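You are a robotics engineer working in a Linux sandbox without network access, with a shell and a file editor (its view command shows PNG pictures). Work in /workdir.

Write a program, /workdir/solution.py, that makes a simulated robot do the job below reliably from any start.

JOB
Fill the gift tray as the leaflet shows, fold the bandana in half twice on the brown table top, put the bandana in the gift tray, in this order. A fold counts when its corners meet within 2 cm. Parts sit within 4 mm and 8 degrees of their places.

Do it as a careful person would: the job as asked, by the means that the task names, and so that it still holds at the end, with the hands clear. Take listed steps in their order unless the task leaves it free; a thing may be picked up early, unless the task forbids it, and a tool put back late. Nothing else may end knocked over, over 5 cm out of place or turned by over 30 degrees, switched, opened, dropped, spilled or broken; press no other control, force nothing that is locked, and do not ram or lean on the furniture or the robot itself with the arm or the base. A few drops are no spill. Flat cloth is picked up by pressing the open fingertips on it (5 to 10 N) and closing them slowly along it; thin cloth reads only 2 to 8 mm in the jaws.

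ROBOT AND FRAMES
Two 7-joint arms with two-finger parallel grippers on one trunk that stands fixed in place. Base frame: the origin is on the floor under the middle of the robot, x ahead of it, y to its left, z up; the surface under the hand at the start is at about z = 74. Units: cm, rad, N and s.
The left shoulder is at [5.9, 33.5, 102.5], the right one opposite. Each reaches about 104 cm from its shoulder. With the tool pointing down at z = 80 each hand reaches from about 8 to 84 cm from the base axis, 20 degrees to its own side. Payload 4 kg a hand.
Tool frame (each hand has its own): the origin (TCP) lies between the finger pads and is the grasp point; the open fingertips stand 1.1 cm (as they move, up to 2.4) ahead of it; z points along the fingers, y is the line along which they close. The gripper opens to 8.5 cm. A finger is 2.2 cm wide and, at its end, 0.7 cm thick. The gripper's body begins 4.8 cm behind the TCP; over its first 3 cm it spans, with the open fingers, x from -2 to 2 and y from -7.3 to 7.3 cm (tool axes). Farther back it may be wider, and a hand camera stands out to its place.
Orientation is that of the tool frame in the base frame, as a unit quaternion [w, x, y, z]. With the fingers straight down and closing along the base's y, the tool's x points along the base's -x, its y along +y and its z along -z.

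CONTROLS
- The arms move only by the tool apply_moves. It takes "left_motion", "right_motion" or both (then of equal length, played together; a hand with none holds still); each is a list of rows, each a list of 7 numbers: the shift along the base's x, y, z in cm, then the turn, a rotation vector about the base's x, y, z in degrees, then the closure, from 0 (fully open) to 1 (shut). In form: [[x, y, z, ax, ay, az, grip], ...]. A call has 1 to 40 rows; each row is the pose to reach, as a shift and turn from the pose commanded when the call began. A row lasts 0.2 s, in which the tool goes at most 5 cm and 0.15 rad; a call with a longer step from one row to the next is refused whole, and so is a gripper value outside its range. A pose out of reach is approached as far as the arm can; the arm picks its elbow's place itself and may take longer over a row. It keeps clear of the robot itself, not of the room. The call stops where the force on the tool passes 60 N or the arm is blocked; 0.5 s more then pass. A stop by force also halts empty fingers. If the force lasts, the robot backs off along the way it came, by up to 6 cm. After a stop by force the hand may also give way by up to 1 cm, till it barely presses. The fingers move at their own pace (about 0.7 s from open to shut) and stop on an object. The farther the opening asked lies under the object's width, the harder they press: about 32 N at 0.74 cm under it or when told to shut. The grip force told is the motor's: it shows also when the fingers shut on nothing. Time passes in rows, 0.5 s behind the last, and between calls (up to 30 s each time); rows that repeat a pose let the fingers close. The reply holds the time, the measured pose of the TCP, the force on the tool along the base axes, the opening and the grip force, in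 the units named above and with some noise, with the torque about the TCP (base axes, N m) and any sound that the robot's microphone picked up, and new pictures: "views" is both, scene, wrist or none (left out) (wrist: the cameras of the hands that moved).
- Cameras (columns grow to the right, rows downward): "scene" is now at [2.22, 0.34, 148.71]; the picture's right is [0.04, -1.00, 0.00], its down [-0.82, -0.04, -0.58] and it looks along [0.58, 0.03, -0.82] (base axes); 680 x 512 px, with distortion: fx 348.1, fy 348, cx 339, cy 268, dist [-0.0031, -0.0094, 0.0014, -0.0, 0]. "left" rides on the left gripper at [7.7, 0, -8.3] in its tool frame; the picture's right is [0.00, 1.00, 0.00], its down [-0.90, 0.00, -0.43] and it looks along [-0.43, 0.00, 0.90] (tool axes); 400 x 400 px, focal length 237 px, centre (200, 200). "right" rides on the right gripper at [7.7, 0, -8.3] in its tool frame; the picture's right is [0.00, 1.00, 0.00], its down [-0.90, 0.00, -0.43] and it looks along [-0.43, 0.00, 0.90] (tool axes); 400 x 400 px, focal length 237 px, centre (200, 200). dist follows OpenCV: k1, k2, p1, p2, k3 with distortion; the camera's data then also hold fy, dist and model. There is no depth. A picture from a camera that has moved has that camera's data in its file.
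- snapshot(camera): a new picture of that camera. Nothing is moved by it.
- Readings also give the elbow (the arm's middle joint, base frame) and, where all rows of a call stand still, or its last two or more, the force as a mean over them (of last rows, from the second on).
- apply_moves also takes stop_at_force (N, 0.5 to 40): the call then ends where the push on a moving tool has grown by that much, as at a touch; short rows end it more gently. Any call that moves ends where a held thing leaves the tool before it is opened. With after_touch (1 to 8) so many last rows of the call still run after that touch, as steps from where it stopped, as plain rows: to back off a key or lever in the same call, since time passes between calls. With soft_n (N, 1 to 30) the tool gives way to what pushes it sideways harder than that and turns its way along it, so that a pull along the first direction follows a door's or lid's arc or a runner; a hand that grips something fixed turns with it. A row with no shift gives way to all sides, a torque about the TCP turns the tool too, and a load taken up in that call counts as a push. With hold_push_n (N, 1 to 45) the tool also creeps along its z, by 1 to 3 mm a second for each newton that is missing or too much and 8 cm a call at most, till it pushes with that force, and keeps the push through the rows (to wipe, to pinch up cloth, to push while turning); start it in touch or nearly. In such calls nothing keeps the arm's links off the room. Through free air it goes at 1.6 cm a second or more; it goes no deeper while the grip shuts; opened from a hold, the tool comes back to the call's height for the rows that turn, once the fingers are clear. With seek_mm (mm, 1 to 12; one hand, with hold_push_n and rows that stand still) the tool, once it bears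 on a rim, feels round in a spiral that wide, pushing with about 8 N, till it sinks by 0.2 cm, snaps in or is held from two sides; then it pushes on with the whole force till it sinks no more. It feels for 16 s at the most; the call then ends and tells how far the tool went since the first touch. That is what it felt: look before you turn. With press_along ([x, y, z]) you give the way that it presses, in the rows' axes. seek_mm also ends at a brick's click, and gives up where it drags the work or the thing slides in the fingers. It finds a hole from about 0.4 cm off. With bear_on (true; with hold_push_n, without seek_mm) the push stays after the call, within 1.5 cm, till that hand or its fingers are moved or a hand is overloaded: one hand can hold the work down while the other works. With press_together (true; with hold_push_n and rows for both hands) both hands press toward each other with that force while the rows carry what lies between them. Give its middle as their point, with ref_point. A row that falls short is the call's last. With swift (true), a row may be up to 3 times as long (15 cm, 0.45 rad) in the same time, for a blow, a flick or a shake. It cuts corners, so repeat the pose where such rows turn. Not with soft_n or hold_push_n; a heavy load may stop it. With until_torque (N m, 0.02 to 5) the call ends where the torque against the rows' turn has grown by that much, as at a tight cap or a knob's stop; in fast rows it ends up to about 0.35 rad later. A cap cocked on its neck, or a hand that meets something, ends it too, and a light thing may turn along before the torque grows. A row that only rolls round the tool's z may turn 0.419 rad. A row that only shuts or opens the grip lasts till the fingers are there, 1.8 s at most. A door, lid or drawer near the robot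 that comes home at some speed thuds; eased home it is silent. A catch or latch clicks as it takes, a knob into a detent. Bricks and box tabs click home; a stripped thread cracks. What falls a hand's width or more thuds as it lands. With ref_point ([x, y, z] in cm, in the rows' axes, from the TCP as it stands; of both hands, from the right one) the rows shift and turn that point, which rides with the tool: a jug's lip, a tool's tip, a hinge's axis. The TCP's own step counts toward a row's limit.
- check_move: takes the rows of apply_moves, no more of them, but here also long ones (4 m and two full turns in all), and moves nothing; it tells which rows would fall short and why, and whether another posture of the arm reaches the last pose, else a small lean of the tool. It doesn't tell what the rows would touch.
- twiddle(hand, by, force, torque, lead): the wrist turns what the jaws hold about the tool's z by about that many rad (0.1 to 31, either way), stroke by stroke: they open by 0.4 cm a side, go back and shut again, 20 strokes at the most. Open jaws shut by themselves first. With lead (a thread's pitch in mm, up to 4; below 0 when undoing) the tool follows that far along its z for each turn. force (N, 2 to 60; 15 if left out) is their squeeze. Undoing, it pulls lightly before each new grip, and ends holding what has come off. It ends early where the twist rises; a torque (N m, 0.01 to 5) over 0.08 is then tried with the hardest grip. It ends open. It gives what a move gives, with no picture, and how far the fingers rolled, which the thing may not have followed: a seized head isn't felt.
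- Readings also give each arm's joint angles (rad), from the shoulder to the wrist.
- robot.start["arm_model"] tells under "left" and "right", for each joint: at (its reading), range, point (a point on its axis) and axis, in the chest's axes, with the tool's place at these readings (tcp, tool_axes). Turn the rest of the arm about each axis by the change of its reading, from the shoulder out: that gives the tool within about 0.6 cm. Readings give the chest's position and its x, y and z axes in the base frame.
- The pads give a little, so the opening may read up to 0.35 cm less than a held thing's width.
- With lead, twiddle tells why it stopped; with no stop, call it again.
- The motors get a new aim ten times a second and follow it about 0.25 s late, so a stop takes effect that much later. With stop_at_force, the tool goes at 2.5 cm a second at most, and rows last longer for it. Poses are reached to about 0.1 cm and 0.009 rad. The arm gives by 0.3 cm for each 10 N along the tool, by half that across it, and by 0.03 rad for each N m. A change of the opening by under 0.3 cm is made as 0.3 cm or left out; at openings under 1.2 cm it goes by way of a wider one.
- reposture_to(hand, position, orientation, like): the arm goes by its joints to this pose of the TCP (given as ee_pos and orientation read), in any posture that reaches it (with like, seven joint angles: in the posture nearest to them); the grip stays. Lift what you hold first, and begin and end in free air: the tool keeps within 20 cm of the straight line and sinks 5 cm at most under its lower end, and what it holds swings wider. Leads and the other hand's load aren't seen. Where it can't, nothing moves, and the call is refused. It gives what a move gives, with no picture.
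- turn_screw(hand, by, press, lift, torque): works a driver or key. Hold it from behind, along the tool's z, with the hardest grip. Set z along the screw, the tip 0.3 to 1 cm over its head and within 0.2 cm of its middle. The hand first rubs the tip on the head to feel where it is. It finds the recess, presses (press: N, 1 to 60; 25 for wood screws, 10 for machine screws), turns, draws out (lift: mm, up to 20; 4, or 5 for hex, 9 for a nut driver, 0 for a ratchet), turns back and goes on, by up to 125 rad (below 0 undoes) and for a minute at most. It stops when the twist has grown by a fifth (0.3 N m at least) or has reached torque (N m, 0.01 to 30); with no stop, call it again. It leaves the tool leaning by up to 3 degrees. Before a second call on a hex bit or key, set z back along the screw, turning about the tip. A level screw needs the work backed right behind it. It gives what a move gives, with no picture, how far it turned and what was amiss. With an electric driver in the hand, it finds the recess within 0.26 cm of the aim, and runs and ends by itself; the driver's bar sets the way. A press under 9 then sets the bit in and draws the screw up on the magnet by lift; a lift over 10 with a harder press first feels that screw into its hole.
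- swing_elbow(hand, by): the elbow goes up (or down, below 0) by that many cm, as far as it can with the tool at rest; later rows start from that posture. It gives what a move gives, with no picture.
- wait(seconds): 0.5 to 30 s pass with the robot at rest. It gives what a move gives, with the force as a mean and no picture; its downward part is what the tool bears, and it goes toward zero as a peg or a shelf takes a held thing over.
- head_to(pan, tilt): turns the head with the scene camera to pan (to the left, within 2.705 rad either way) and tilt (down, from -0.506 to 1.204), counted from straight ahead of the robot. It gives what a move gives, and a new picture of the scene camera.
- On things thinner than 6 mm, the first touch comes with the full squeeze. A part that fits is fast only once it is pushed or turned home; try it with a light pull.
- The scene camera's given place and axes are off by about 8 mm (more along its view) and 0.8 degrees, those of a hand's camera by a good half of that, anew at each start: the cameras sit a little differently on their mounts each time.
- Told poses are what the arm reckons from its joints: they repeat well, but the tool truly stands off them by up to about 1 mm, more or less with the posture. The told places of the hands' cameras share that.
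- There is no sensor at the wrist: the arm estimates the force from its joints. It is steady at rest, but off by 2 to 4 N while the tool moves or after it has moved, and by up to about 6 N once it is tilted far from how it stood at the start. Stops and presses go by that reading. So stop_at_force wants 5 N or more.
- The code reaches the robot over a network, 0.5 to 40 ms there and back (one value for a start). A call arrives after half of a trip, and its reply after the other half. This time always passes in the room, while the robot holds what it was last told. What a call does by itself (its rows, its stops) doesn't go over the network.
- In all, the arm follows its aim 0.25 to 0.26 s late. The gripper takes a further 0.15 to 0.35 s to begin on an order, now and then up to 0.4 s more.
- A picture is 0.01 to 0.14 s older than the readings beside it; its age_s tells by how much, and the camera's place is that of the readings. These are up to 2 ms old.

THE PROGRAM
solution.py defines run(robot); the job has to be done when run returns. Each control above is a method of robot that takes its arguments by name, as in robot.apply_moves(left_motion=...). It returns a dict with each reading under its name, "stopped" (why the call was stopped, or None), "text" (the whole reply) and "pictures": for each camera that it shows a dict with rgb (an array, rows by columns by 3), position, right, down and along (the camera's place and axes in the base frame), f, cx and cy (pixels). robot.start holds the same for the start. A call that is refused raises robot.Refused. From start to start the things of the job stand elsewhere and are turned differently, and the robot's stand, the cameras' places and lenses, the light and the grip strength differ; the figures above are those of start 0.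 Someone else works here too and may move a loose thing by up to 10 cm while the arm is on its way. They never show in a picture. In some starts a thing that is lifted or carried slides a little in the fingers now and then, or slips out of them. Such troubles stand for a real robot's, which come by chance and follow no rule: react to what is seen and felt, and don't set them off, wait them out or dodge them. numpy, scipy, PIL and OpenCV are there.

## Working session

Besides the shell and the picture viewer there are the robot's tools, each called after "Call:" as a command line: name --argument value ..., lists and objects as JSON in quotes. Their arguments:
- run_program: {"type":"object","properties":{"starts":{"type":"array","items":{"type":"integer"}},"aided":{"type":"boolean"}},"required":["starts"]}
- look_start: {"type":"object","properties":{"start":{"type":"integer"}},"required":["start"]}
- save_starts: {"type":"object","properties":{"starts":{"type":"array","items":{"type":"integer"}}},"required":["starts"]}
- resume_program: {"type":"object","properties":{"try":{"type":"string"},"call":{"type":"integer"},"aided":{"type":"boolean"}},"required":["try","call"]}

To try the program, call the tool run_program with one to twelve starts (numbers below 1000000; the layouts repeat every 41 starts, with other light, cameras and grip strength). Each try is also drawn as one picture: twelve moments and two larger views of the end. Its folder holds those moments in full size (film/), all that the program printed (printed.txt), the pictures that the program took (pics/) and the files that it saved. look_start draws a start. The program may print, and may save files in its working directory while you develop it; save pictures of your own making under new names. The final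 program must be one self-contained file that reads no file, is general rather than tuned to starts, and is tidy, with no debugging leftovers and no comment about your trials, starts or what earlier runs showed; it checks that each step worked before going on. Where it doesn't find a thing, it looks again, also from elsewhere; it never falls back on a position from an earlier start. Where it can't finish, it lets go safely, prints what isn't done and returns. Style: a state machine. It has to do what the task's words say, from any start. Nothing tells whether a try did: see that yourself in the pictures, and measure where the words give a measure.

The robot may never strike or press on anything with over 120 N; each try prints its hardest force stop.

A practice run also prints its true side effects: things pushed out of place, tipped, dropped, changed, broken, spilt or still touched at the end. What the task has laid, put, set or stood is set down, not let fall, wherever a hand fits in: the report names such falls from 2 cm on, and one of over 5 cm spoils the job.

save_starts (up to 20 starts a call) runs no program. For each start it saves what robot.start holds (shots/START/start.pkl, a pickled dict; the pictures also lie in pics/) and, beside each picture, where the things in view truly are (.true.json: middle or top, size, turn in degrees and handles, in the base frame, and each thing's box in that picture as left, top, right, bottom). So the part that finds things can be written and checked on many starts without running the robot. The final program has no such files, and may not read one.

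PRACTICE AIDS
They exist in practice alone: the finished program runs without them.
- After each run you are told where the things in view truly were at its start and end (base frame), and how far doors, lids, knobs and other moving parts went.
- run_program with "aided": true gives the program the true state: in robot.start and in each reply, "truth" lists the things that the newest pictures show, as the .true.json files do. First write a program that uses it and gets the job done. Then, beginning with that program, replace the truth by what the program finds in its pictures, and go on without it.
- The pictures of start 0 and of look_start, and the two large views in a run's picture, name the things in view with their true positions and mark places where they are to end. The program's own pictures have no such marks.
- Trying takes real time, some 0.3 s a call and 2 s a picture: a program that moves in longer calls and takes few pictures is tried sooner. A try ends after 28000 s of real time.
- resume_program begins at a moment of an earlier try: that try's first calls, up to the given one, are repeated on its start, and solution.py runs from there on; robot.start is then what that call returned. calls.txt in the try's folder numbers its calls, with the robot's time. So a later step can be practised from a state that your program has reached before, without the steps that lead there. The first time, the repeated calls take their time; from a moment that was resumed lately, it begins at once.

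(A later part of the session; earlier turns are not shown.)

```bash
cd /workdir; cat src/c_vision.py
```

```text
# ---------------------------------------------------------------- seeing

def tip_reach(opening):
    """How far the fingertips stand ahead of the TCP."""
    return np.sqrt(32.66 - (opening / 2 - .55) ** 2) - 3.255


def finger_shades(opening):
    """Boxes in the tool frame that cover all that the palm and the fingers hide from the hand's camera."""
    tip, palm = tip_reach(opening), Solid(0, 0, (3.6, 7), -8, -4.9)
    return [palm] + [Solid(0, side * (opening / 2 + middle), size, tip - far, tip - near) for side in (-1, 1)
                     for middle, size, far, near in ((.6, (2.6, 1.6), 2, -.2), (1., (2.8, 2.4), 4, 1.2), (1.9, (3.6, 4.2), 7.5, 3))]


class Camera:
    """What is learnt about one camera: the error of its mount (cm, degrees), and how it shows the table's brown."""

    def __init__(self):
        self.mount, self.calibrated, self.brown = np.zeros(6), False, None


class View:
    """One picture, with the camera that took it, its hand's tool at that moment, and points along the arms in view."""

    def __init__(self, picture, camera, tool=None, opening=0., limbs=()):
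        axes = np.array([picture['right'], picture['down'], picture['along']]).T
        self.told = Frame(picture['position'], Rotation.from_matrix(axes).as_matrix())
        self.camera, self.tool, self.limbs = camera, tool, limbs
        self.shades = finger_shades(opening) if tool else []
        self.f, self.centre = vec(picture['f'], picture.get('fy', picture['f'])), vec(picture['cx'], picture['cy']) - .5
        rgb = np.asarray(picture['rgb'], np.float32)
        if picture.get('dist') is not None:
            lens = np.array([[self.f[0], 0, self.centre[0]], [0, self.f[1], self.centre[1]], [0, 0, 1]])
            rgb = cv2.undistort(rgb, lens, vec(*picture['dist']))
        self.rgb, self.size = cv2.GaussianBlur(rgb, (0, 0), .7), vec(*rgb.shape[1::-1])
        if camera.brown is None:
            camera.brown = self.table_colour()

    def colour(self):
        """A mask for each colour, told by red and blue against green and by brightness, all against the table's."""
        logs = np.log(self.rgb + 4) - self.camera.brown
        red, blue, light = logs[..., 0] - logs[..., 1], logs[..., 2] - logs[..., 1], logs.mean(2)
        brown = (np.abs(red) < .12) & (np.abs(blue + 1.7 * red) < .15)
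        return {
            'brown': brown,
            'gold': (blue + 2 * red < -.21) & (blue < -.04) & (red > -.2) & (red < .3),
            'green': (red < -.2) & (blue < np.minimum(-.25 - red, .15)),
            'teal': (red < -.62) & (blue > .22) & (blue < .52),
            'blue': (red < -.1) & (blue > .2 + .7 * np.minimum(-red, .3) + .25 * np.maximum(-.45 - red, 0)),
            'red': (red > .05) & (blue > .08) & (blue + red > .28),
            'pale': (red > -.45) & (red < -.13) & (blue > .02) & (blue < .43) & (light > -.1),
            'black': (light < -.6) & (red < -.1) & (blue > .05) & (blue < .4)}

    @property
    def eye(self):
        return self.told @ Frame(self.camera.mount[:3], turn(self.camera.mount[3:]))

    def logs_at(self, points):
        pixels = self.project(points)
        return np.log(self.sample(pixels[None, self.inside(pixels)])[0] + 4)

    def table_colour(self):
        """The commonest brown in the direction of the table top."""
        found = self.logs_at(np.array(list(itertools.product(range(35, 90), range(-65, 45), [TABLE])), float))
        tint, middle = found[:, [0, 2]] - found[:, [1]], vec(.33, -.38)
        for width in (.18, .13, .1, .1):
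            chosen = norm(tint - middle, axis=1) < width
            middle = np.median(tint[chosen], 0)
        return np.median(found[chosen], 0)

    def take_colours_from(self, tray_pose):
        """The table's sheen shifts its colour in close views; the tray's matt floor is the steadier standard."""
        floor = np.array(list(itertools.product(range(-6, 7), range(-8, 9), [TRAY_WALL])), float)
        self.camera.brown = np.median(self.logs_at(tray_pose(floor)), 0) - (.58, .815, 1.)

    def project(self, points):
        q = self.eye.inv(points)
        return q[..., :2] / np.maximum(q[..., 2:], .5) * self.f + self.centre

    def inside(self, pixels, margin=1):
        return ((pixels >= margin) & (pixels <= self.size - 1 - margin)).all(-1)

    def ground(self, pixels, z):
        """Where the rays of these pixels meet the level z."""
        eye = self.eye
        rays = np.c_[(pixels - self.centre) / self.f, np.ones(len(pixels))] @ eye.R.T
        return eye.p + rays * ((z - eye.p[2]) / np.minimum(rays[:, 2], -.05))[:, None]

    def sample(self, pixels, image=None):
        pixels = pixels.astype(np.float32)
        return cv2.remap(self.rgb if image is None else image, pixels[..., 0], pixels[..., 1], cv2.INTER_CUBIC,
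                         borderMode=cv2.BORDER_REPLICATE)

    def sees(self, points, placed, own=None):
        """Which points are in the picture and hidden neither by the fingers nor by the placed things."""
        eye, seen = self.eye.p, self.inside(self.project(points), 4)
        for thing, pose in placed.items():
            local, origin = pose.inv(points), pose.inv(eye)
            for solid in thing.solids:
                seen &= ~solid.hides(local, origin, -.09 if thing is own else .1)
        for solid in self.shades:
            seen &= ~solid.hides(self.tool.inv(points), self.tool.inv(eye))
        return seen

    def cover(self, placed):
        """A mask of the pixels that the arms, the fingers and the placed things take up."""
        mask = np.zeros(self.rgb.shape[:2], np.uint8)
        corners = np.array(list(itertools.product((-1, 1), repeat=3)))
        shapes = [(pose, solid, 3 if thing.name == 'leaflet' else .3) for thing, pose in placed.items() for solid in thing.solids]
        for pose, solid, margin in shapes + [(self.tool, solid, 0) for solid in self.shades]:
            points = pose(solid.mid + corners * (solid.half + margin))
            if self.eye.inv(points)[:, 2].max() > 1:
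                cv2.fillConvexPoly(mask, cv2.convexHull(np.round(self.project(points)).astype(np.int32)), 1)
        for point in self.limbs:
            depth = self.eye.inv(point)[2]
            if depth > 12:
                cv2.circle(mask, np.round(self.project(point)).astype(int).tolist(), int(8 * self.f[0] / depth), 1, -1)
        return mask > 0

    def cloth(self):
        """A mask of the bandana with its white pattern."""
        teal = cv2.morphologyEx(self.colour['teal'].astype(np.uint8), cv2.MORPH_OPEN, np.ones((2, 2), np.uint8))
        near = cv2.morphologyEx(teal, cv2.MORPH_CLOSE, np.ones((15, 15), np.uint8))
        return ndimage.binary_fill_holes(near)


class Finder:
    """Finds a thing by colour: a pose is good where its shape covers its colours and just outside they end."""

    def __init__(self, thing, views, others):
        self.thing, self.views, self.maps = thing, views, []
        colours = [solid.colour for solid in thing.looks]
        for view in views:
            unknown = view.cover(others) | view.colour['black'] | view.cloth()
            against = np.where(view.colour['brown'], -1, -.3)
            self.maps.append(np.array([np.pad(np.where(view.colour[c], 1, against) * ~unknown, 1) for c in colours]))
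        self.skins = [self.skin(0), self.skin(.7 * thing.grain)]

    def skin(self, grow):
        skins = [solid.grown(grow).skin(self.thing.grain) for solid in self.thing.looks]
        parts = [(points, areas, np.full(len(points), index)) for index, (points, areas) in enumerate(skins)]
        points, areas, colour = (np.concatenate(column) for column in zip(*parts))
        scatter = np.random.default_rng(0).uniform(-.4, .4, points.shape) * self.thing.grain
        return points + np.cross(scatter, areas / norm(areas, axis=1, keepdims=True)), areas, colour

    def rate(self, R, p):
        """For each pose its score, and the share of its visible area that shows its colours."""
        sums = np.zeros((2, 3, len(p)))
        for view, evidence in zip(self.views, self.maps):
            eye = view.eye
            spin, shift = (eye.R.T @ R).astype(np.float32), eye.inv(p).astype(np.float32)
            for k, (points, areas, colour) in enumerate(self.skins):
                q = spin @ points.T.astype(np.float32) + shift[:, :, None]
                depth = np.maximum(q[:, 2], 2)
                area = np.maximum(-((spin @ areas.T.astype(np.float32)) * q).sum(1), 0) / depth ** 3 * view.f[0] ** 2
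                u, v = (np.clip(q[:, i] / depth * view.f[i] + view.centre[i] + 1.5, 0, view.size[i] + 1).astype(int) for i in (0, 1))
                found = evidence[colour, v, u]
                sums[k] += (area * found).sum(1), (area * (found > 0)).sum(1), (area * (found != 0)).sum(1)
        (score, coloured, seen), (_, coloured_wide, seen_wide) = sums
        spill = np.clip((coloured_wide - coloured) / np.maximum(seen_wide - seen, .15 * seen + 1), 0, 1)
        return score + .3 * coloured - 1.2 * spill * coloured, coloured / (seen + 10)

    def spots(self, z, rng):
        """Places at the level z within the blobs of the thing's colour; those in a blob of about its size count most."""
        spots, chances = [], []
        for view, evidence in zip(self.views, self.maps):
            _, labels, blobs, centres = cv2.connectedComponentsWithStats((evidence[0, 1:-1, 1:-1] > 0).astype(np.uint8))
            v, u = np.nonzero(labels)
            inward = rng.uniform(size=(len(u), 1)) ** .3
            spots.append(view.ground(np.c_[u, v] * (1 - inward) + centres[labels[v, u]] * inward, z))
            area = blobs[labels[v, u], cv2.CC_STAT_AREA] * (norm(spots[-1] - view.eye.p, axis=1) / view.f[0]) ** 2
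            ratio = area / (4 * self.thing.looks[0].half[0] * self.thing.looks[0].half[1])
            chances.append(np.minimum(3 * ratio, 1) / np.maximum(ratio / 3, 1) ** 2)
        return np.vstack(spots), np.concatenate(chances)

    def search(self, allowed, floor=lambda spots: TABLE, rests=None, rng=np.random.default_rng(0)):
        """The best pose whose place passes the test allowed, with its score and share; None if nothing shows."""
        best = None
        for rest in rests or self.thing.rests[:1]:
            middle = rest(self.thing.looks[0].mid)
            spots, chances = self.spots(TABLE + middle[2], rng)
            chances = chances * allowed(spots)
            if not chances.any():
                continue
            count = int(np.clip(np.count_nonzero(chances), 400, 2500))
            tries = np.c_[spots[rng.choice(len(spots), count, p=chances / chances.sum()), :2], rng.uniform(0, 360, count)]
            tries[:, :2] -= (Rotation.from_euler('z', tries[:, 2:], degrees=True).apply(middle))[:, :2]
            for spread in (2., 1.4, 1., .7, .5, .3, .2, .12, .07):
                R = Rotation.from_euler('z', tries[:, 2:], degrees=True).as_matrix()
                p = np.c_[tries[:, :2], np.zeros(len(tries)) + floor(tries[:, :2])] + R @ rest.p
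                score, share = self.rate(R @ rest.R, p)
                order = np.argsort(-np.where(allowed(p), score, -np.inf))[:int(4 + 25 * spread)]
                top = (score[order[0]], share[order[0]], Frame(p[order[0]], R[order[0]] @ rest.R))
                scatter = spread * self.thing.grain * vec(1, 1, 50 / self.thing.radius)
                tries = np.vstack([tries[order], np.repeat(tries[order], 8, 0) + rng.normal(size=(8 * len(order), 3)) * scatter])
            if best is None or top[0] > best[0]:
                best = top
        return best


class Match:
    """The edges of a picture that lie nearest to the visible edges of a thing, within about sigma pixels."""

    def __init__(self, view, thing, placed, sigma):
        self.view, self.thing, pose = view, thing, placed[thing]
        edges = thing.edges[view.sees(pose(thing.edges[:, :3]), placed, thing)]
        self.points, self.count, self.agreeing = edges[:, :3], len(edges), 0
        if not len(edges):
            return
        pixels = view.project(pose(self.points))
        along = view.project(pose(self.points + .05 * edges[:, 3:])) - pixels
        self.normals = along[:, ::-1] * (1, -1) / np.maximum(norm(along, axis=1, keepdims=True), 1e-9)
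        steps = np.arange(-3 * sigma - 1, 3 * sigma + 1.01, .5)
        profile = view.sample(pixels[:, None] + self.normals[:, None] * steps[:, None])
        slope, steps = norm(profile[:, 2:] - profile[:, :-2], axis=2), steps[1:-1]
        peak = np.pad((slope[:, 1:-1] >= slope[:, 2:]) & (slope[:, 1:-1] >= slope[:, :-2]), ((0, 0), (1, 1)))
        k = np.clip((peak * np.minimum(slope, 30) * np.exp(-.5 * (steps / sigma) ** 2)).argmax(1), 1, len(steps) - 2)
        rows = np.arange(len(k))
        before, top, after = slope[rows, k - 1], slope[rows, k], slope[rows, k + 1]
        offset = steps[k] + .25 * (before - after) / np.minimum(before - 2 * top + after, -1e-6) * peak[rows, k]
        self.pixels = pixels + self.normals * offset[:, None]
        self.weights = np.clip((top - 3) / 12, 0, 1) * peak[rows, k]
        self.agreeing = int(((self.weights > .2) & (np.abs(offset) < 1.3)).sum())

    def linear(self, pose):
        """The misses in pixels, and how they change with the thing's pose and with the camera's mount."""
        eye, points = self.view.eye, pose(self.points)
        q = eye.inv(points)
        across = self.normals * self.view.f / q[:, 2:]
        a = np.c_[across, -(across * q[:, :2]).sum(1) / q[:, 2]]
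        world = a @ eye.R.T
        miss = ((self.view.project(points) - self.pixels) * self.normals).sum(1)
        return miss, np.c_[world, np.radians(np.cross(points - pose.p, world))], -np.c_[a, np.radians(np.cross(q, a))]


def freedom(shifts, turns, axes=np.eye(3)):
    """How far a pose may be off along and about the given axes (cm, degrees), as the weights of a prior."""
    return np.kron(np.eye(2), axes) @ np.diag(1 / np.r_[shifts, turns] ** 2) @ np.kron(np.eye(2), axes.T)


ON_THE_TABLE = freedom((3, 3, .02), (.02, .02, 30))


def solve(matches, placed, priors, sigma, camera=None):
    """Moves the things in priors (thing: expected pose and freedom), and the camera's mount, onto the matches."""
    slot = {thing: np.arange(6) + 6 * k + 6 for k, thing in enumerate(priors)}
    for _ in range(3):
        H, g = np.zeros((6 + 6 * len(slot),) * 2), np.zeros(6 + 6 * len(slot))
        H[:6, :6] = np.eye(6) * (3 if camera else 1e12)
        g[:6] = 3 * camera.mount if camera else 0
        for thing, (expected, weight) in priors.items():
            H[np.ix_(slot[thing], slot[thing])] = weight
            g[slot[thing]] = weight @ np.r_[placed[thing].p - expected.p, turn_of(placed[thing].R @ expected.R.T)]
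        for match in matches:
            if match.count:
                miss, by_pose, by_mount = match.linear(placed[match.thing])
                J, index = np.c_[by_mount, by_pose], np.r_[:6, slot[match.thing]]
                weight = match.weights / (1 + (miss / (.6 * sigma)) ** 2) ** 2
                H[np.ix_(index, index)] += J.T @ (weight[:, None] * J)
                g[index] += J.T @ (weight * miss)
        step = -np.linalg.solve(H, g)
        for thing, index in slot.items():
            placed[thing] = placed[thing].shifted(step[index[:3]]).turned(step[index[3:]])
        if camera:
            camera.mount = camera.mount + step[:6]


def fit(views, placed, priors, camera=None, sigmas=(4, 3, 2, 1.4, 1)):
    """Fits the things in priors to the pictures' edges. Tells for each how many edge points agree, and their share."""
    for sigma in sigmas:
        matches = [Match(view, thing, placed, sigma) for view in views for thing in priors]
        solve(matches, placed, priors, sigma, camera)
    result = {}
    for thing in priors:
        agreeing, count = np.sum([(m.agreeing, m.count) for m in matches if m.thing is thing], 0)
        result[thing] = agreeing, agreeing / max(count, 1)
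    return result


def find_leaflet(view, others):
    """The leaflet's pose by its foot: a pale line as long as itself, with bare table before it and beside it."""
    x, y = np.meshgrid(np.arange(30, 130, .5), np.arange(-100, 60, .5), indexing='ij')
    pixels, known = view.project(np.stack([x, y, 0 * x + TABLE], -1)), ~view.cover(others) & ~view.cloth()
    contrast = view.sample(pixels, (known * (view.colour['pale'] * 1. - view.colour['brown'])).astype(np.float32)) * view.inside(pixels)
    offsets, best = np.stack(np.meshgrid(*[np.arange(-30, 30.1, .5)] * 2, 0, indexing='ij'), -1)[:, :, 0], (.55, None)
    for yaw in range(-130, -49, 2):
        along, behind, _ = np.moveaxis(frame(yaw=yaw).inv(offsets), -1, 0)
        face, front = (np.abs(along) < 20.5) & (behind > 0) & (behind < 1.5), (np.abs(along) < 21) & (behind < 0) & (behind > -1.5)
        beside = (np.abs(along) > 22) & (np.abs(along) < 27) & (behind > 0) & (behind < 1.5)
        score = cv2.filter2D(contrast, -1, .4 * face / face.sum() - .3 * front / front.sum() - .3 * beside / beside.sum())
        k = np.unravel_index(score.argmax(), score.shape)
        if score[k] > best[0]:
            best = score[k], frame(x[k], y[k], TABLE, yaw) @ Frame(R=turn((-27, 0, 0)))
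    print('  leaflet', best[0], best[1] and (best[1].p, heading(best[1].R[:, 0])))  #D
    return best[1]


def rib_signs(views, placed, tray):
    """How much more the tray's walls show ribs where its pose expects them than at the other end."""
    signs = []
    for end in (1, -1):
        total = 1e-6
        for view, side in itertools.product(views, (-1, 1)):
            grid = np.stack(np.meshgrid(side * np.linspace(10.1, 10.4, 4), end * (SLOT_Y + np.arange(-2, 2.01, .1)), (2.4, 2.95),
                                        indexing='ij'), -1)
            points = placed[tray](grid.transpose(0, 2, 1, 3).reshape(8, -1, 3))
            if view.sees(points[-1], {t: pose for t, pose in placed.items() if t is not tray}).all():
                light = np.log(view.sample(view.project(points)).mean(2) + 4).reshape(4, 2, -1).mean(0)
                total += np.abs(light - ndimage.gaussian_filter1d(light, 6, mode='nearest'))[:, 6:-6].mean()
        signs.append(total)
    return signs[0] / signs[1]
```

```bash
cd /workdir; cat src/d_motion.py
```

```text
# ---------------------------------------------------------------- moving

HANDS, WIDE_OPEN = ('left', 'right'), 8.5
FINGERS_DOWN = np.diag([-1., 1., -1.])
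WRIST_TO_TCP, ARM_SPAN = 30.95, (28., 71.5)        # the span from shoulder to wrist in which the arm works well


class Trouble(Exception):
    """A step that did not work."""


class Stance:
    """A tool pose as its TCP, its yaw (counted on past a full turn) and the lean of the fingers, with the opening."""

    def __init__(self, p, yaw, lean=(0, 0), opening=WIDE_OPEN):
        self.p, self.yaw, self.lean, self.opening = vec(*p), float(yaw), vec(*lean[:2]), opening

    @classmethod
    def of(cls, tool, near_yaw, opening):
        fingers = tool.R[:, 2]
        lean = level(fingers) * angle_between(fingers, -UP)
        upright = turn(np.cross(lean, UP)).T @ tool.R @ FINGERS_DOWN
        return cls(tool.p, nearest_turn(heading(upright[:, 0]), near_yaw), lean, opening)

    @classmethod
    def by_tips(cls, tips, yaw, lean, opening):
        stance = cls(tips, yaw, lean, opening)
        return stance.but(by=-stance.tool.R[:, 2] * tip_reach(opening))

    @property
    def tool(self):
        return Frame(self.p, turn((self.lean[1], -self.lean[0], 0)) @ turn((0, 0, self.yaw)) @ FINGERS_DOWN)

    def but(self, by=(0, 0, 0), z=None, opening=None):
        p = self.p + by
        return Stance(p if z is None else at_height(p, z), self.yaw, self.lean, self.opening if opening is None else opening)

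    def mix(self, other, t):
        return Stance(self.p + (other.p - self.p) * t, self.yaw + (other.yaw - self.yaw) * t,
                      self.lean + (other.lean - self.lean) * t, self.opening + (other.opening - self.opening) * t)

    def steps_to(self, other, step):
        turning = np.hypot(other.yaw - self.yaw, 1.3 * norm(other.lean - self.lean))
        return max(1, int(np.ceil(max(norm(other.p - self.p) / step, turning / min(8, 3 + 4 * step)) - 1e-6)))


class Arm:
    """The kinematics of one arm, to try a way in thought before going it."""

    def __init__(self, start, hand):
        model, chest = start['arm_model'][hand], Frame(start['chest position'], np.array(start['chest axes']).T)
        self.zero, self.range = vec(*model['at']), np.array(model['range'])
        self.pivots, self.axes = chest(model['point']), [unit(chest.R @ axis) for axis in model['axis']]
        self.tool = chest @ Frame(model['tcp'], Rotation.from_matrix(np.array(model['tool_axes']).T).as_matrix())
        self.shoulder = vec(5.9, 33.5 if hand == 'left' else -33.5, 102.5)

    def bearing(self, p):
        return heading(p - self.shoulder)

    def span(self, tool):
        return norm(tool.p - WRIST_TO_TCP * tool.R[:, 2] - self.shoulder)

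    def stance(self, tool, opening):
        """The stance of this tool pose that keeps the last joint nearest to its middle."""
        return Stance.of(tool, self.bearing(tool.p) + 180, opening)

    def forward(self, q):
        R, shift, pivots, axes = np.eye(3), np.zeros(3), [], []
        for pivot, axis, angle in zip(self.pivots, self.axes, q - self.zero):
            pivots.append(R @ pivot + shift)
            axes.append(R @ axis)
            R = R @ cv2.Rodrigues(axis * angle)[0]
            shift = pivots[-1] - R @ pivot
        p = R @ self.tool.p + shift
        return p, R @ self.tool.R, np.vstack([np.cross(axes, p - np.array(pivots)).T, 30 * np.array(axes).T])

    def follow(self, q, stances):
        """The joint angles at the end of a way through these stances; None where the arm can't go it."""
        q = vec(*q)
        slack = np.minimum(np.minimum(q - self.range[:, 0], self.range[:, 1] - q) - .03, .08)
        for a, b in zip(stances, stances[1:]):
            n = int(np.ceil(a.steps_to(b, 5) / 2))
            for goal in (a.mix(b, (k + 1) / n).tool for k in range(n)):
                for _ in range(10):
                    p, R, J = self.forward(q)
                    miss = np.r_[goal.p - p, 30 * cv2.Rodrigues(goal.R @ R.T)[0].ravel()]
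                    if norm(miss) < .15:
                        break
                    q += J.T @ np.linalg.solve(J @ J.T + .5 * np.eye(6), miss * min(1, 6 / norm(miss)))
                else:
                    return None
                if (q < self.range[:, 0] + slack).any() or (q > self.range[:, 1] - slack).any():
                    return None
        return q


class Body:
    """The robot: its arms, its cameras and its latest readings."""

    def __init__(self, robot):
        self.robot, self.reading = robot, robot.start
        self.arms = {hand: Arm(robot.start, hand) for hand in HANDS}
        self.cameras = {name: Camera() for name in HANDS + ('scene',)}
        self.asked = {hand: WIDE_OPEN for hand in HANDS}

    def joints(self, hand):
        return self.reading[hand + '_joint angles']

    def width(self, hand):
        return self.reading[hand + '_gripper_width']

    def holds(self, hand):
        return self.reading[hand + '_grasp_force'] > 3 and self.width(hand) > .12

    def tool(self, hand):
        w, x, y, z = self.reading[hand + '_orientation']
        return Frame(self.reading[hand + '_ee_pos'], Rotation.from_quat([x, y, z, w]).as_matrix())

    def stance(self, hand):
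        tool, roll = self.tool(hand), np.degrees(self.joints(hand)[6]) * (1 if hand == 'right' else -1)
        return Stance.of(tool, self.arms[hand].bearing(tool.p) + 180 + roll, self.asked[hand])

    def can_go(self, hand, way):
        return self.arms[hand].follow(self.joints(hand), [self.stance(hand)] + way) is not None

    def view(self, name):
        self.reading = {**self.reading, **self.robot.snapshot(camera=name)}
        picture, camera = self.reading['pictures'][name], self.cameras[name]
        if name in HANDS:
            return View(picture, camera, self.tool(name), self.width(name))
        return View(picture, camera, limbs=np.vstack([self.limbs(hand) for hand in HANDS]))

    def limbs(self, hand):
        """Points along an arm, from the trunk to the hand."""
        shoulder, tool = self.arms[hand].shoulder, self.tool(hand)
        joints = [shoulder * (0, .3, 1), shoulder, self.reading[hand + '_elbow'], tool((0, 0, -WRIST_TO_TCP)), tool((0, 0, -5))]
        return np.vstack([np.linspace(a, b, 12) for a, b in zip(joints, joints[1:])])

    def go(self, ways, step=4.5, rest=0, **options):
        """Takes each hand through its list of stances, all in step. Tells why the move was stopped, or None."""
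        rows, last = {hand: [] for hand in ways}, {hand: self.stance(hand) for hand in ways}
        for goals in zip(*ways.values()):
            n = max(last[hand].steps_to(goal, step) for hand, goal in zip(ways, goals))
            for hand, goal in zip(ways, goals):
                rows[hand] += [last[hand].mix(goal, (k + 1) / n) for k in range(n)]
                last[hand] = goal
        rows = {hand: rows[hand] + [last[hand]] * rest for hand in ways}
        while any(rows.values()):
            now = {hand: self.stance(hand) for hand in ways}
            n = min(sum(1 for _ in itertools.takewhile(lambda s: abs(s.yaw - now[hand].yaw) < 160, rows[hand][:40])) for hand in ways)
            stopped = self.send({hand: rows[hand][:n] for hand in ways}, options)
            if stopped:
                return stopped
            if not options and any(norm(self.tool(hand).p - rows[hand][n - 1].p) > 1.5 for hand in ways):
                return 'the arm fell short'
            rows = {hand: rows[hand][n:] for hand in ways}
        return None

    def send(self, rows, options):
        motions = {}
        for hand, stances in rows.items():
            tool = self.tool(hand)
            motions[hand + '_motion'] = [[*(s.p - tool.p).tolist(), *turn_of(s.tool.R @ tool.R.T).tolist(),
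                                          float(np.clip(1 - s.opening / WIDE_OPEN, 0, 1))] for s in stances]
            self.asked[hand] = stances[-1].opening
        self.reading = self.robot.apply_moves(**motions, **options)
        return self.reading['stopped']

    def move(self, hand, *way, **settings):
        """A move through free air, which has to arrive."""
        stopped = self.go({hand: way}, **settings)
        if stopped:
            raise Trouble(f'the {hand} hand was stopped: {stopped}')

    def home_in(self, hand, goal):
        """Brings the tool onto a stance more exactly than one move does."""
        for _ in range(3):
            self.move(hand, goal, step=1.5, rest=1)
            tool = self.tool(hand)
            print('  home', tool.p - goal.p, turn_of(tool.R @ goal.tool.R.T))  #D
            if norm((tool.p - goal.p)[:2]) < .025 and norm(turn_of(tool.R @ goal.tool.R.T)) < .25:
                return

    def grip(self, hand, opening):
        return self.go({hand: [self.stance(hand).but(opening=opening)]})
```

```bash
cd /workdir; cat src/e_scene.py
```

```text
# ---------------------------------------------------------------- knowing where things are

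CRUISE = 89.                                        # the TCP's height on its way over the table
PARTS = ('divider', 'insert', 'yellow', 'green', 'blue', 'pink', 'pot', 'gold ring', 'silver ring')


def hand_points(opening):
    """Points on the fingers, and on the rest of the hand with its camera, in the tool frame."""
    fingers = []
    for back in (0, .6, 1.3, 2, 2.8, 3.6, 4.4, 5.2, 6, 7):
        thick, half = np.interp(back, (0, 3.6, 4.6, 6), (.75, 1.45, 2.6, 3.1)), np.interp(back, (3.2, 4.2), (1.1, 1.9))
        fingers += [(x * half, side * (opening / 2 + y * thick), tip_reach(opening) - back)
                    for x in (-1, 0, 1) for y in (0, .5, 1) for side in (-1, 1)]
    palm = list(itertools.product((-2, 0, 2), (-2, 0, 2), (-4.8,))) + list(itertools.product((-4, 0, 4), (-6.5, -3, 0, 3, 6.5), (-8,)))
    camera = list(itertools.product((5.8, 7.7, 9.7), (-1.8, 0, 1.8), (-7.5, -11)))
    wrist = [(7.5 * x, 5 * y, z) for x, y, _ in map(towards, range(0, 360, 30)) for z in (-13, -18, -24)]
    return np.array(fingers), np.array(palm + camera + wrist, float)


def in_reach_of_view(spots):
    return (np.abs(spots[:, 0] - 70) < 45) & (np.abs(spots[:, 1] + 8) < 78)


class Scene:
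    """Where the things are, and the looks and ways by which the hands find them."""

    def __init__(self, body):
        self.body, self.things = body, make_things()
        self.placed, self.hosts = {}, {}            # each thing's pose, and for a seated part what it sits in
        self.last_seen = {}
        self.tray, self.insert, self.leaflet = (self.things[name] for name in ('tray', 'insert', 'leaflet'))

    def others(self, *things):
        return {thing: pose for thing, pose in self.placed.items() if thing not in things}

    def put(self, thing, pose):
        """Notes a thing's new pose; what sits in it goes along."""
        if thing in self.placed:
            change = pose @ self.placed[thing].inv
            for rider in [rider for rider, host in self.hosts.items() if host is thing]:
                self.put(rider, change @ self.placed[rider])
        self.placed[thing] = pose

    def riders(self, thing):
        direct = [rider for rider, host in self.hosts.items() if host is thing]
        return direct + [further for rider in direct for further in self.riders(rider)]

    def clearance(self, points, *ignored):
        """The least distance from the points to any thing but the ignored ones, up to 3 cm."""
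        least, middle = 3., points.mean(0)
        extent = norm((points - middle)[:, :2], axis=1).max()
        for thing, pose in self.others(*ignored).items():
            if thing is self.leaflet or norm((pose.p - middle)[:2]) < extent + thing.radius + 5:
                least = min(least, thing.distance(points, pose).min())
        return least

    def floor(self, spots):
        """The height of what a thing would rest on at these places: the tray's floor or the table."""
        if self.tray not in self.placed:
            return TABLE
        local = self.placed[self.tray].inv(np.c_[spots[:, :2], np.zeros(len(spots))])
        return TABLE + TRAY_WALL * (np.abs(local[:, :2]) < np.divide(TRAY_SIZE, 2)).all(1)

    def on_bare_table(self, points):
        """Whether the points lie over the stretch of table that the things first took up, and off the bandana."""
        flat = points[:, :2].astype(float).tolist()
        return all(cv2.pointPolygonTest(self.table, p, False) > 0 and cv2.pointPolygonTest(self.cloth_outline, p, True) < -3 for p in flat)

    # ---- ways

    def off_the_leaflet(self, stance):
        """The stance, drawn back from the leaflet far enough for the hand to turn there."""
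        if self.leaflet not in self.placed:
            return stance
        pose = self.placed[self.leaflet]
        offset, back = stance.p - pose.p, level(pose.R[:, 2])
        near = offset @ back + 13 - .45 * (stance.p[2] - 8 - TABLE)
        return stance.but(by=-back * near) if near > 0 and abs(offset @ pose.R[:, 0]) < 36 else stance

    def way(self, start, goal, cruise=CRUISE):
        """Up, across and down from one stance to another."""
        low, high = (stance.but(z=max(stance.p[2], cruise)) for stance in (start, goal))
        way = [low, self.off_the_leaflet(low), self.off_the_leaflet(high).but(opening=goal.opening), high, goal]
        return [b for a, b in zip([start] + way, way) if norm(a.p - b.p) + abs(a.yaw - b.yaw) > .05] or [goal]

    def travel(self, hand, goal, cruise=CRUISE, rest=1):
        self.body.move(hand, *self.way(self.body.stance(hand), goal, cruise), rest=rest)

    def park(self, *hands):
        """Takes hands out to their sides, clear of the things and of the head's view."""
        for hand in hands:
            p = vec(26, 68 if hand == 'left' else -68, 100)
            self.travel(hand, Stance(p, self.body.arms[hand].bearing(p) + 180, opening=self.body.asked[hand]), 96, rest=0)

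    def look(self, point, height, yaw=None, hand='right'):
        """A picture from over a point, with the wrist turned as near to yaw (from the arm's bearing) as it can be."""
        arm, now = self.body.arms[hand], self.body.stance(hand)
        bearing, outward = arm.bearing(point), level(point - arm.shoulder)
        yaw = np.clip(now.yaw - bearing, 50, 310) if yaw is None else yaw
        for lean, spin in sorted(itertools.product((0, 10, 20, 30, 40, 50, -15), (0, 30, -30, 70, -70, 120, -120)),
                                 key=lambda choice: 2.5 * abs(choice[0]) + abs(choice[1])):
            stance = Stance(point, bearing + yaw + spin, outward * lean, now.opening)
            stance = stance.but(by=-stance.tool.R[:, 2] * height)
            if (ARM_SPAN[0] < arm.span(stance.tool) < ARM_SPAN[1]
                    and self.clearance(stance.tool(np.vstack(hand_points(now.opening)))) > 2
                    and self.body.can_go(hand, self.way(now, stance))):
                self.travel(hand, stance)
                return self.body.view(hand)
        raise Trouble('there is no place to look from')

    # ---- finding

    def settle(self, views, thing, pose):
        """A resting thing's pose refined on the edges in the pictures, how many of them agree, and their share."""
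        def refined(start):
            placed = {**self.placed, thing: start}
            agreeing, share = fit(views, placed, {thing: (start, ON_THE_TABLE)})[thing]
            return placed[thing], agreeing, share

        best = refined(pose)
        for _ in range(2):
            if not .3 < best[2] < .9:
                break
            shifts = [best[0].R @ towards(angle) * thing.grain / 2 for angle in range(0, 360, 90)]
            other = max((refined(best[0].shifted(at_height(shift, 0))) for shift in shifts), key=lambda result: result[1])
            if other[1] < 1.1 * best[1]:
                break
            best = other
        return best

    def find(self, thing, views, near=None, within=14., lying=False):
        """Searches the pictures for a thing, and keeps its pose if it shows well enough."""
        finder, refuted = Finder(thing, views, self.others(thing)), []

        def allowed(spots):
            chosen = in_reach_of_view(spots) if near is None else norm((spots - near)[:, :2], axis=1) < within
            return np.all([chosen] + [norm((spots - spot)[:, :2], axis=1) > thing.radius for spot in refuted], 0)

        for _ in range(3):
            found = finder.search(allowed, self.floor if thing is not self.tray else lambda spots: TABLE, thing.rests if lying else None)
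            if found is None:
                break
            _, coloured, pose = found
            flips = [pose, pose.turned((0, 0, 180))] if thing is self.insert else [pose]
            pose, agreeing, share = max((self.settle(views, thing, p) for p in flips), key=lambda result: result[1])
            print('  found', thing.name, round(found[0]), round(found[1], 2), agreeing, round(share, 2), pose.p, round(heading(pose.R[:, 0]), 1))  #D
            if coloured > .35 and share > (.78 if views[0].camera.calibrated and thing is not self.tray else .5) and agreeing >= 12:
                self.put(thing, pose)
                return True
            refuted.append(pose.p)
        return False

    def confirm(self, thing, view):
        """Whether the picture shows a thing where it is thought to be; if so, its pose is refined."""
        pose, agreeing, share = self.settle([view], thing, self.placed[thing])
        print('  confirm', thing.name, agreeing, round(share, 2), pose.p - self.placed[thing].p)  #D
        if agreeing < 15 or share < (.55 if thing is self.tray else .68):
            return False
        self.put(thing, pose)
        return True

    def update(self, view, wanted=None):
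        """Checks the wanted part and the loose ones in plain view; one that has been moved is sought, or else forgotten."""
        for thing in [self.things[name] for name in PARTS]:
            if thing in self.placed and thing not in self.hosts:
                points = self.placed[thing](thing.points)
                plain = norm(points.mean(0) - view.eye.p) < 32 and view.sees(points, self.others(thing)).mean() > .7
                if (plain or thing is wanted) and not self.confirm(thing, view):
                    self.last_seen[thing] = self.placed[thing].p
                    if not self.find(thing, [view], self.placed[thing].p):
                        print('! lost', thing.name)  #D
                        del self.placed[thing]

    def locate(self, thing):
        """Looks for a thing from place after place: first where it was, then all over the table."""
        middle = (self.placed[self.leaflet].p + self.home) / 2
        near = self.last_seen.get(thing)
        places = [] if near is None else [(near, 17, None), (near, 24, 130)]
        places += [(middle + (dx, dy, 0), 26, yaw) for dx, dy, yaw in ((-16, 0, 100), (6, 8, 260), (-16, -22, 230), (-14, 22, 120))]
        views = []
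        for point, height, yaw in places:
            views.append(self.look(at_height(point, TABLE), height, yaw))
            if self.find(thing, views[-2:], lying=near is not None):
                return
        raise Trouble(f'the {thing.name} is nowhere to be seen')

    def overview(self):
        """Finds the large things from the head, with both hands out of the way."""
        self.park(*HANDS)
        large = [self.things[name] for name in ('insert', 'divider', 'tray')]
        for pan, tilt in ((-.1, .95), (-.45, .85), (.25, 1.05)):
            self.body.robot.head_to(pan=pan, tilt=tilt)
            view = self.body.view('scene')
            if all([thing in self.placed or self.find(thing, [view]) for thing in large]):
                leaflet = find_leaflet(view, self.placed)
                if leaflet:
                    self.placed[self.leaflet] = leaflet
                    return view
        raise Trouble('not found: ' + ', '.join(thing.name for thing in large + [self.leaflet] if thing not in self.placed))

    def calibrate(self, views, things):
        """Finds the error of a camera's mount from its pictures of large things."""
        camera, matches = views[0].camera, []
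        rough = dict(self.placed)
        for view, thing in itertools.product(views, things):
            kept = self.placed[thing]
            if view.sees(kept(thing.points), {}).mean() > .75 and self.find(thing, [view], kept.p, 4):
                if self.placed[thing].R[:, 0] @ kept.R[:, 0] < 0 and thing is not self.insert:
                    self.placed[thing] = self.placed[thing].turned((0, 0, 180))
                if angle_between(self.placed[thing].R[:, 0], rough[thing].R[:, 0]) < 8:
                    matches.append(Match(view, thing, self.placed, 1))
                else:
                    self.placed[thing] = kept
        priors = {thing: (self.placed[thing], ON_THE_TABLE) for thing in things}
        for sigma in (40, 10, 3):
            solve(matches, self.placed, priors, sigma, camera)
        camera.calibrated = True
        for thing in things:
            fit(views, self.placed, priors, camera, (3, 2))
            self.placed[thing] = self.settle(views, thing, self.placed[thing])[0]
        return fit(views, self.placed, priors, camera, (3, 2, 1.4, 1, 1))

    def survey(self):
        """Finds all things to a fraction of a millimetre, and the error of the right hand's camera with them."""
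        overview = self.overview()
        middle, tray = self.placed[self.insert].p, self.placed[self.tray].p
        self.home = middle
        views = [self.look(tray, 27, 170), self.look(middle + (-3, -3, 0), 28, 80), self.look(middle, 14, 110),
                 self.look(middle, 14, 250), self.look(middle + (-3, 8, 0), 28, 280)]
        views[0].take_colours_from(self.placed[self.tray])
        result = self.calibrate(views, [self.insert, self.tray, self.things['divider']])
        print('mount', views[0].camera.mount, [(t.name, r) for t, r in result.items()])  #D
        if min(share for _, share in result.values()) < .55:
            raise Trouble('the pictures do not agree with one another')
        ribs = rib_signs(views, self.placed, self.tray)
        print('ribs', ribs)  #D
        if ribs < 1:
            self.placed[self.tray] = self.placed[self.tray].turned((0, 0, 180))
        for name in ('green', 'blue', 'pink', 'yellow', 'pot', 'gold ring', 'silver ring'):
            self.find(self.things[name], views)
        known = [thing for thing in self.placed if thing is not self.leaflet]
        fit(views, self.placed, {thing: (self.placed[thing], ON_THE_TABLE) for thing in known}, views[0].camera, (2, 1.4, 1))
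        print('mount', views[0].camera.mount)  #D
        self.map_table(overview)

    def map_table(self, overview):
        _, labels, blobs, _ = cv2.connectedComponentsWithStats(overview.cloth().astype(np.uint8))
        rows, columns = np.nonzero(labels == 1 + blobs[1:, cv2.CC_STAT_AREA].argmax())
        cloth = overview.ground(np.c_[columns, rows], TABLE)
        taken = np.vstack([cloth] + [pose(thing.points) for thing, pose in self.others(self.leaflet).items()])
        self.cloth_outline, self.table = (cv2.convexHull(points[:, :2].astype(np.float32)) for points in (cloth, taken))
        grid = np.array(list(itertools.product(range(25, 90, 3), range(-80, 30, 3), [TABLE])))
        self.table_spots = np.array([spot for spot in grid if self.on_bare_table(spot[None])])
```

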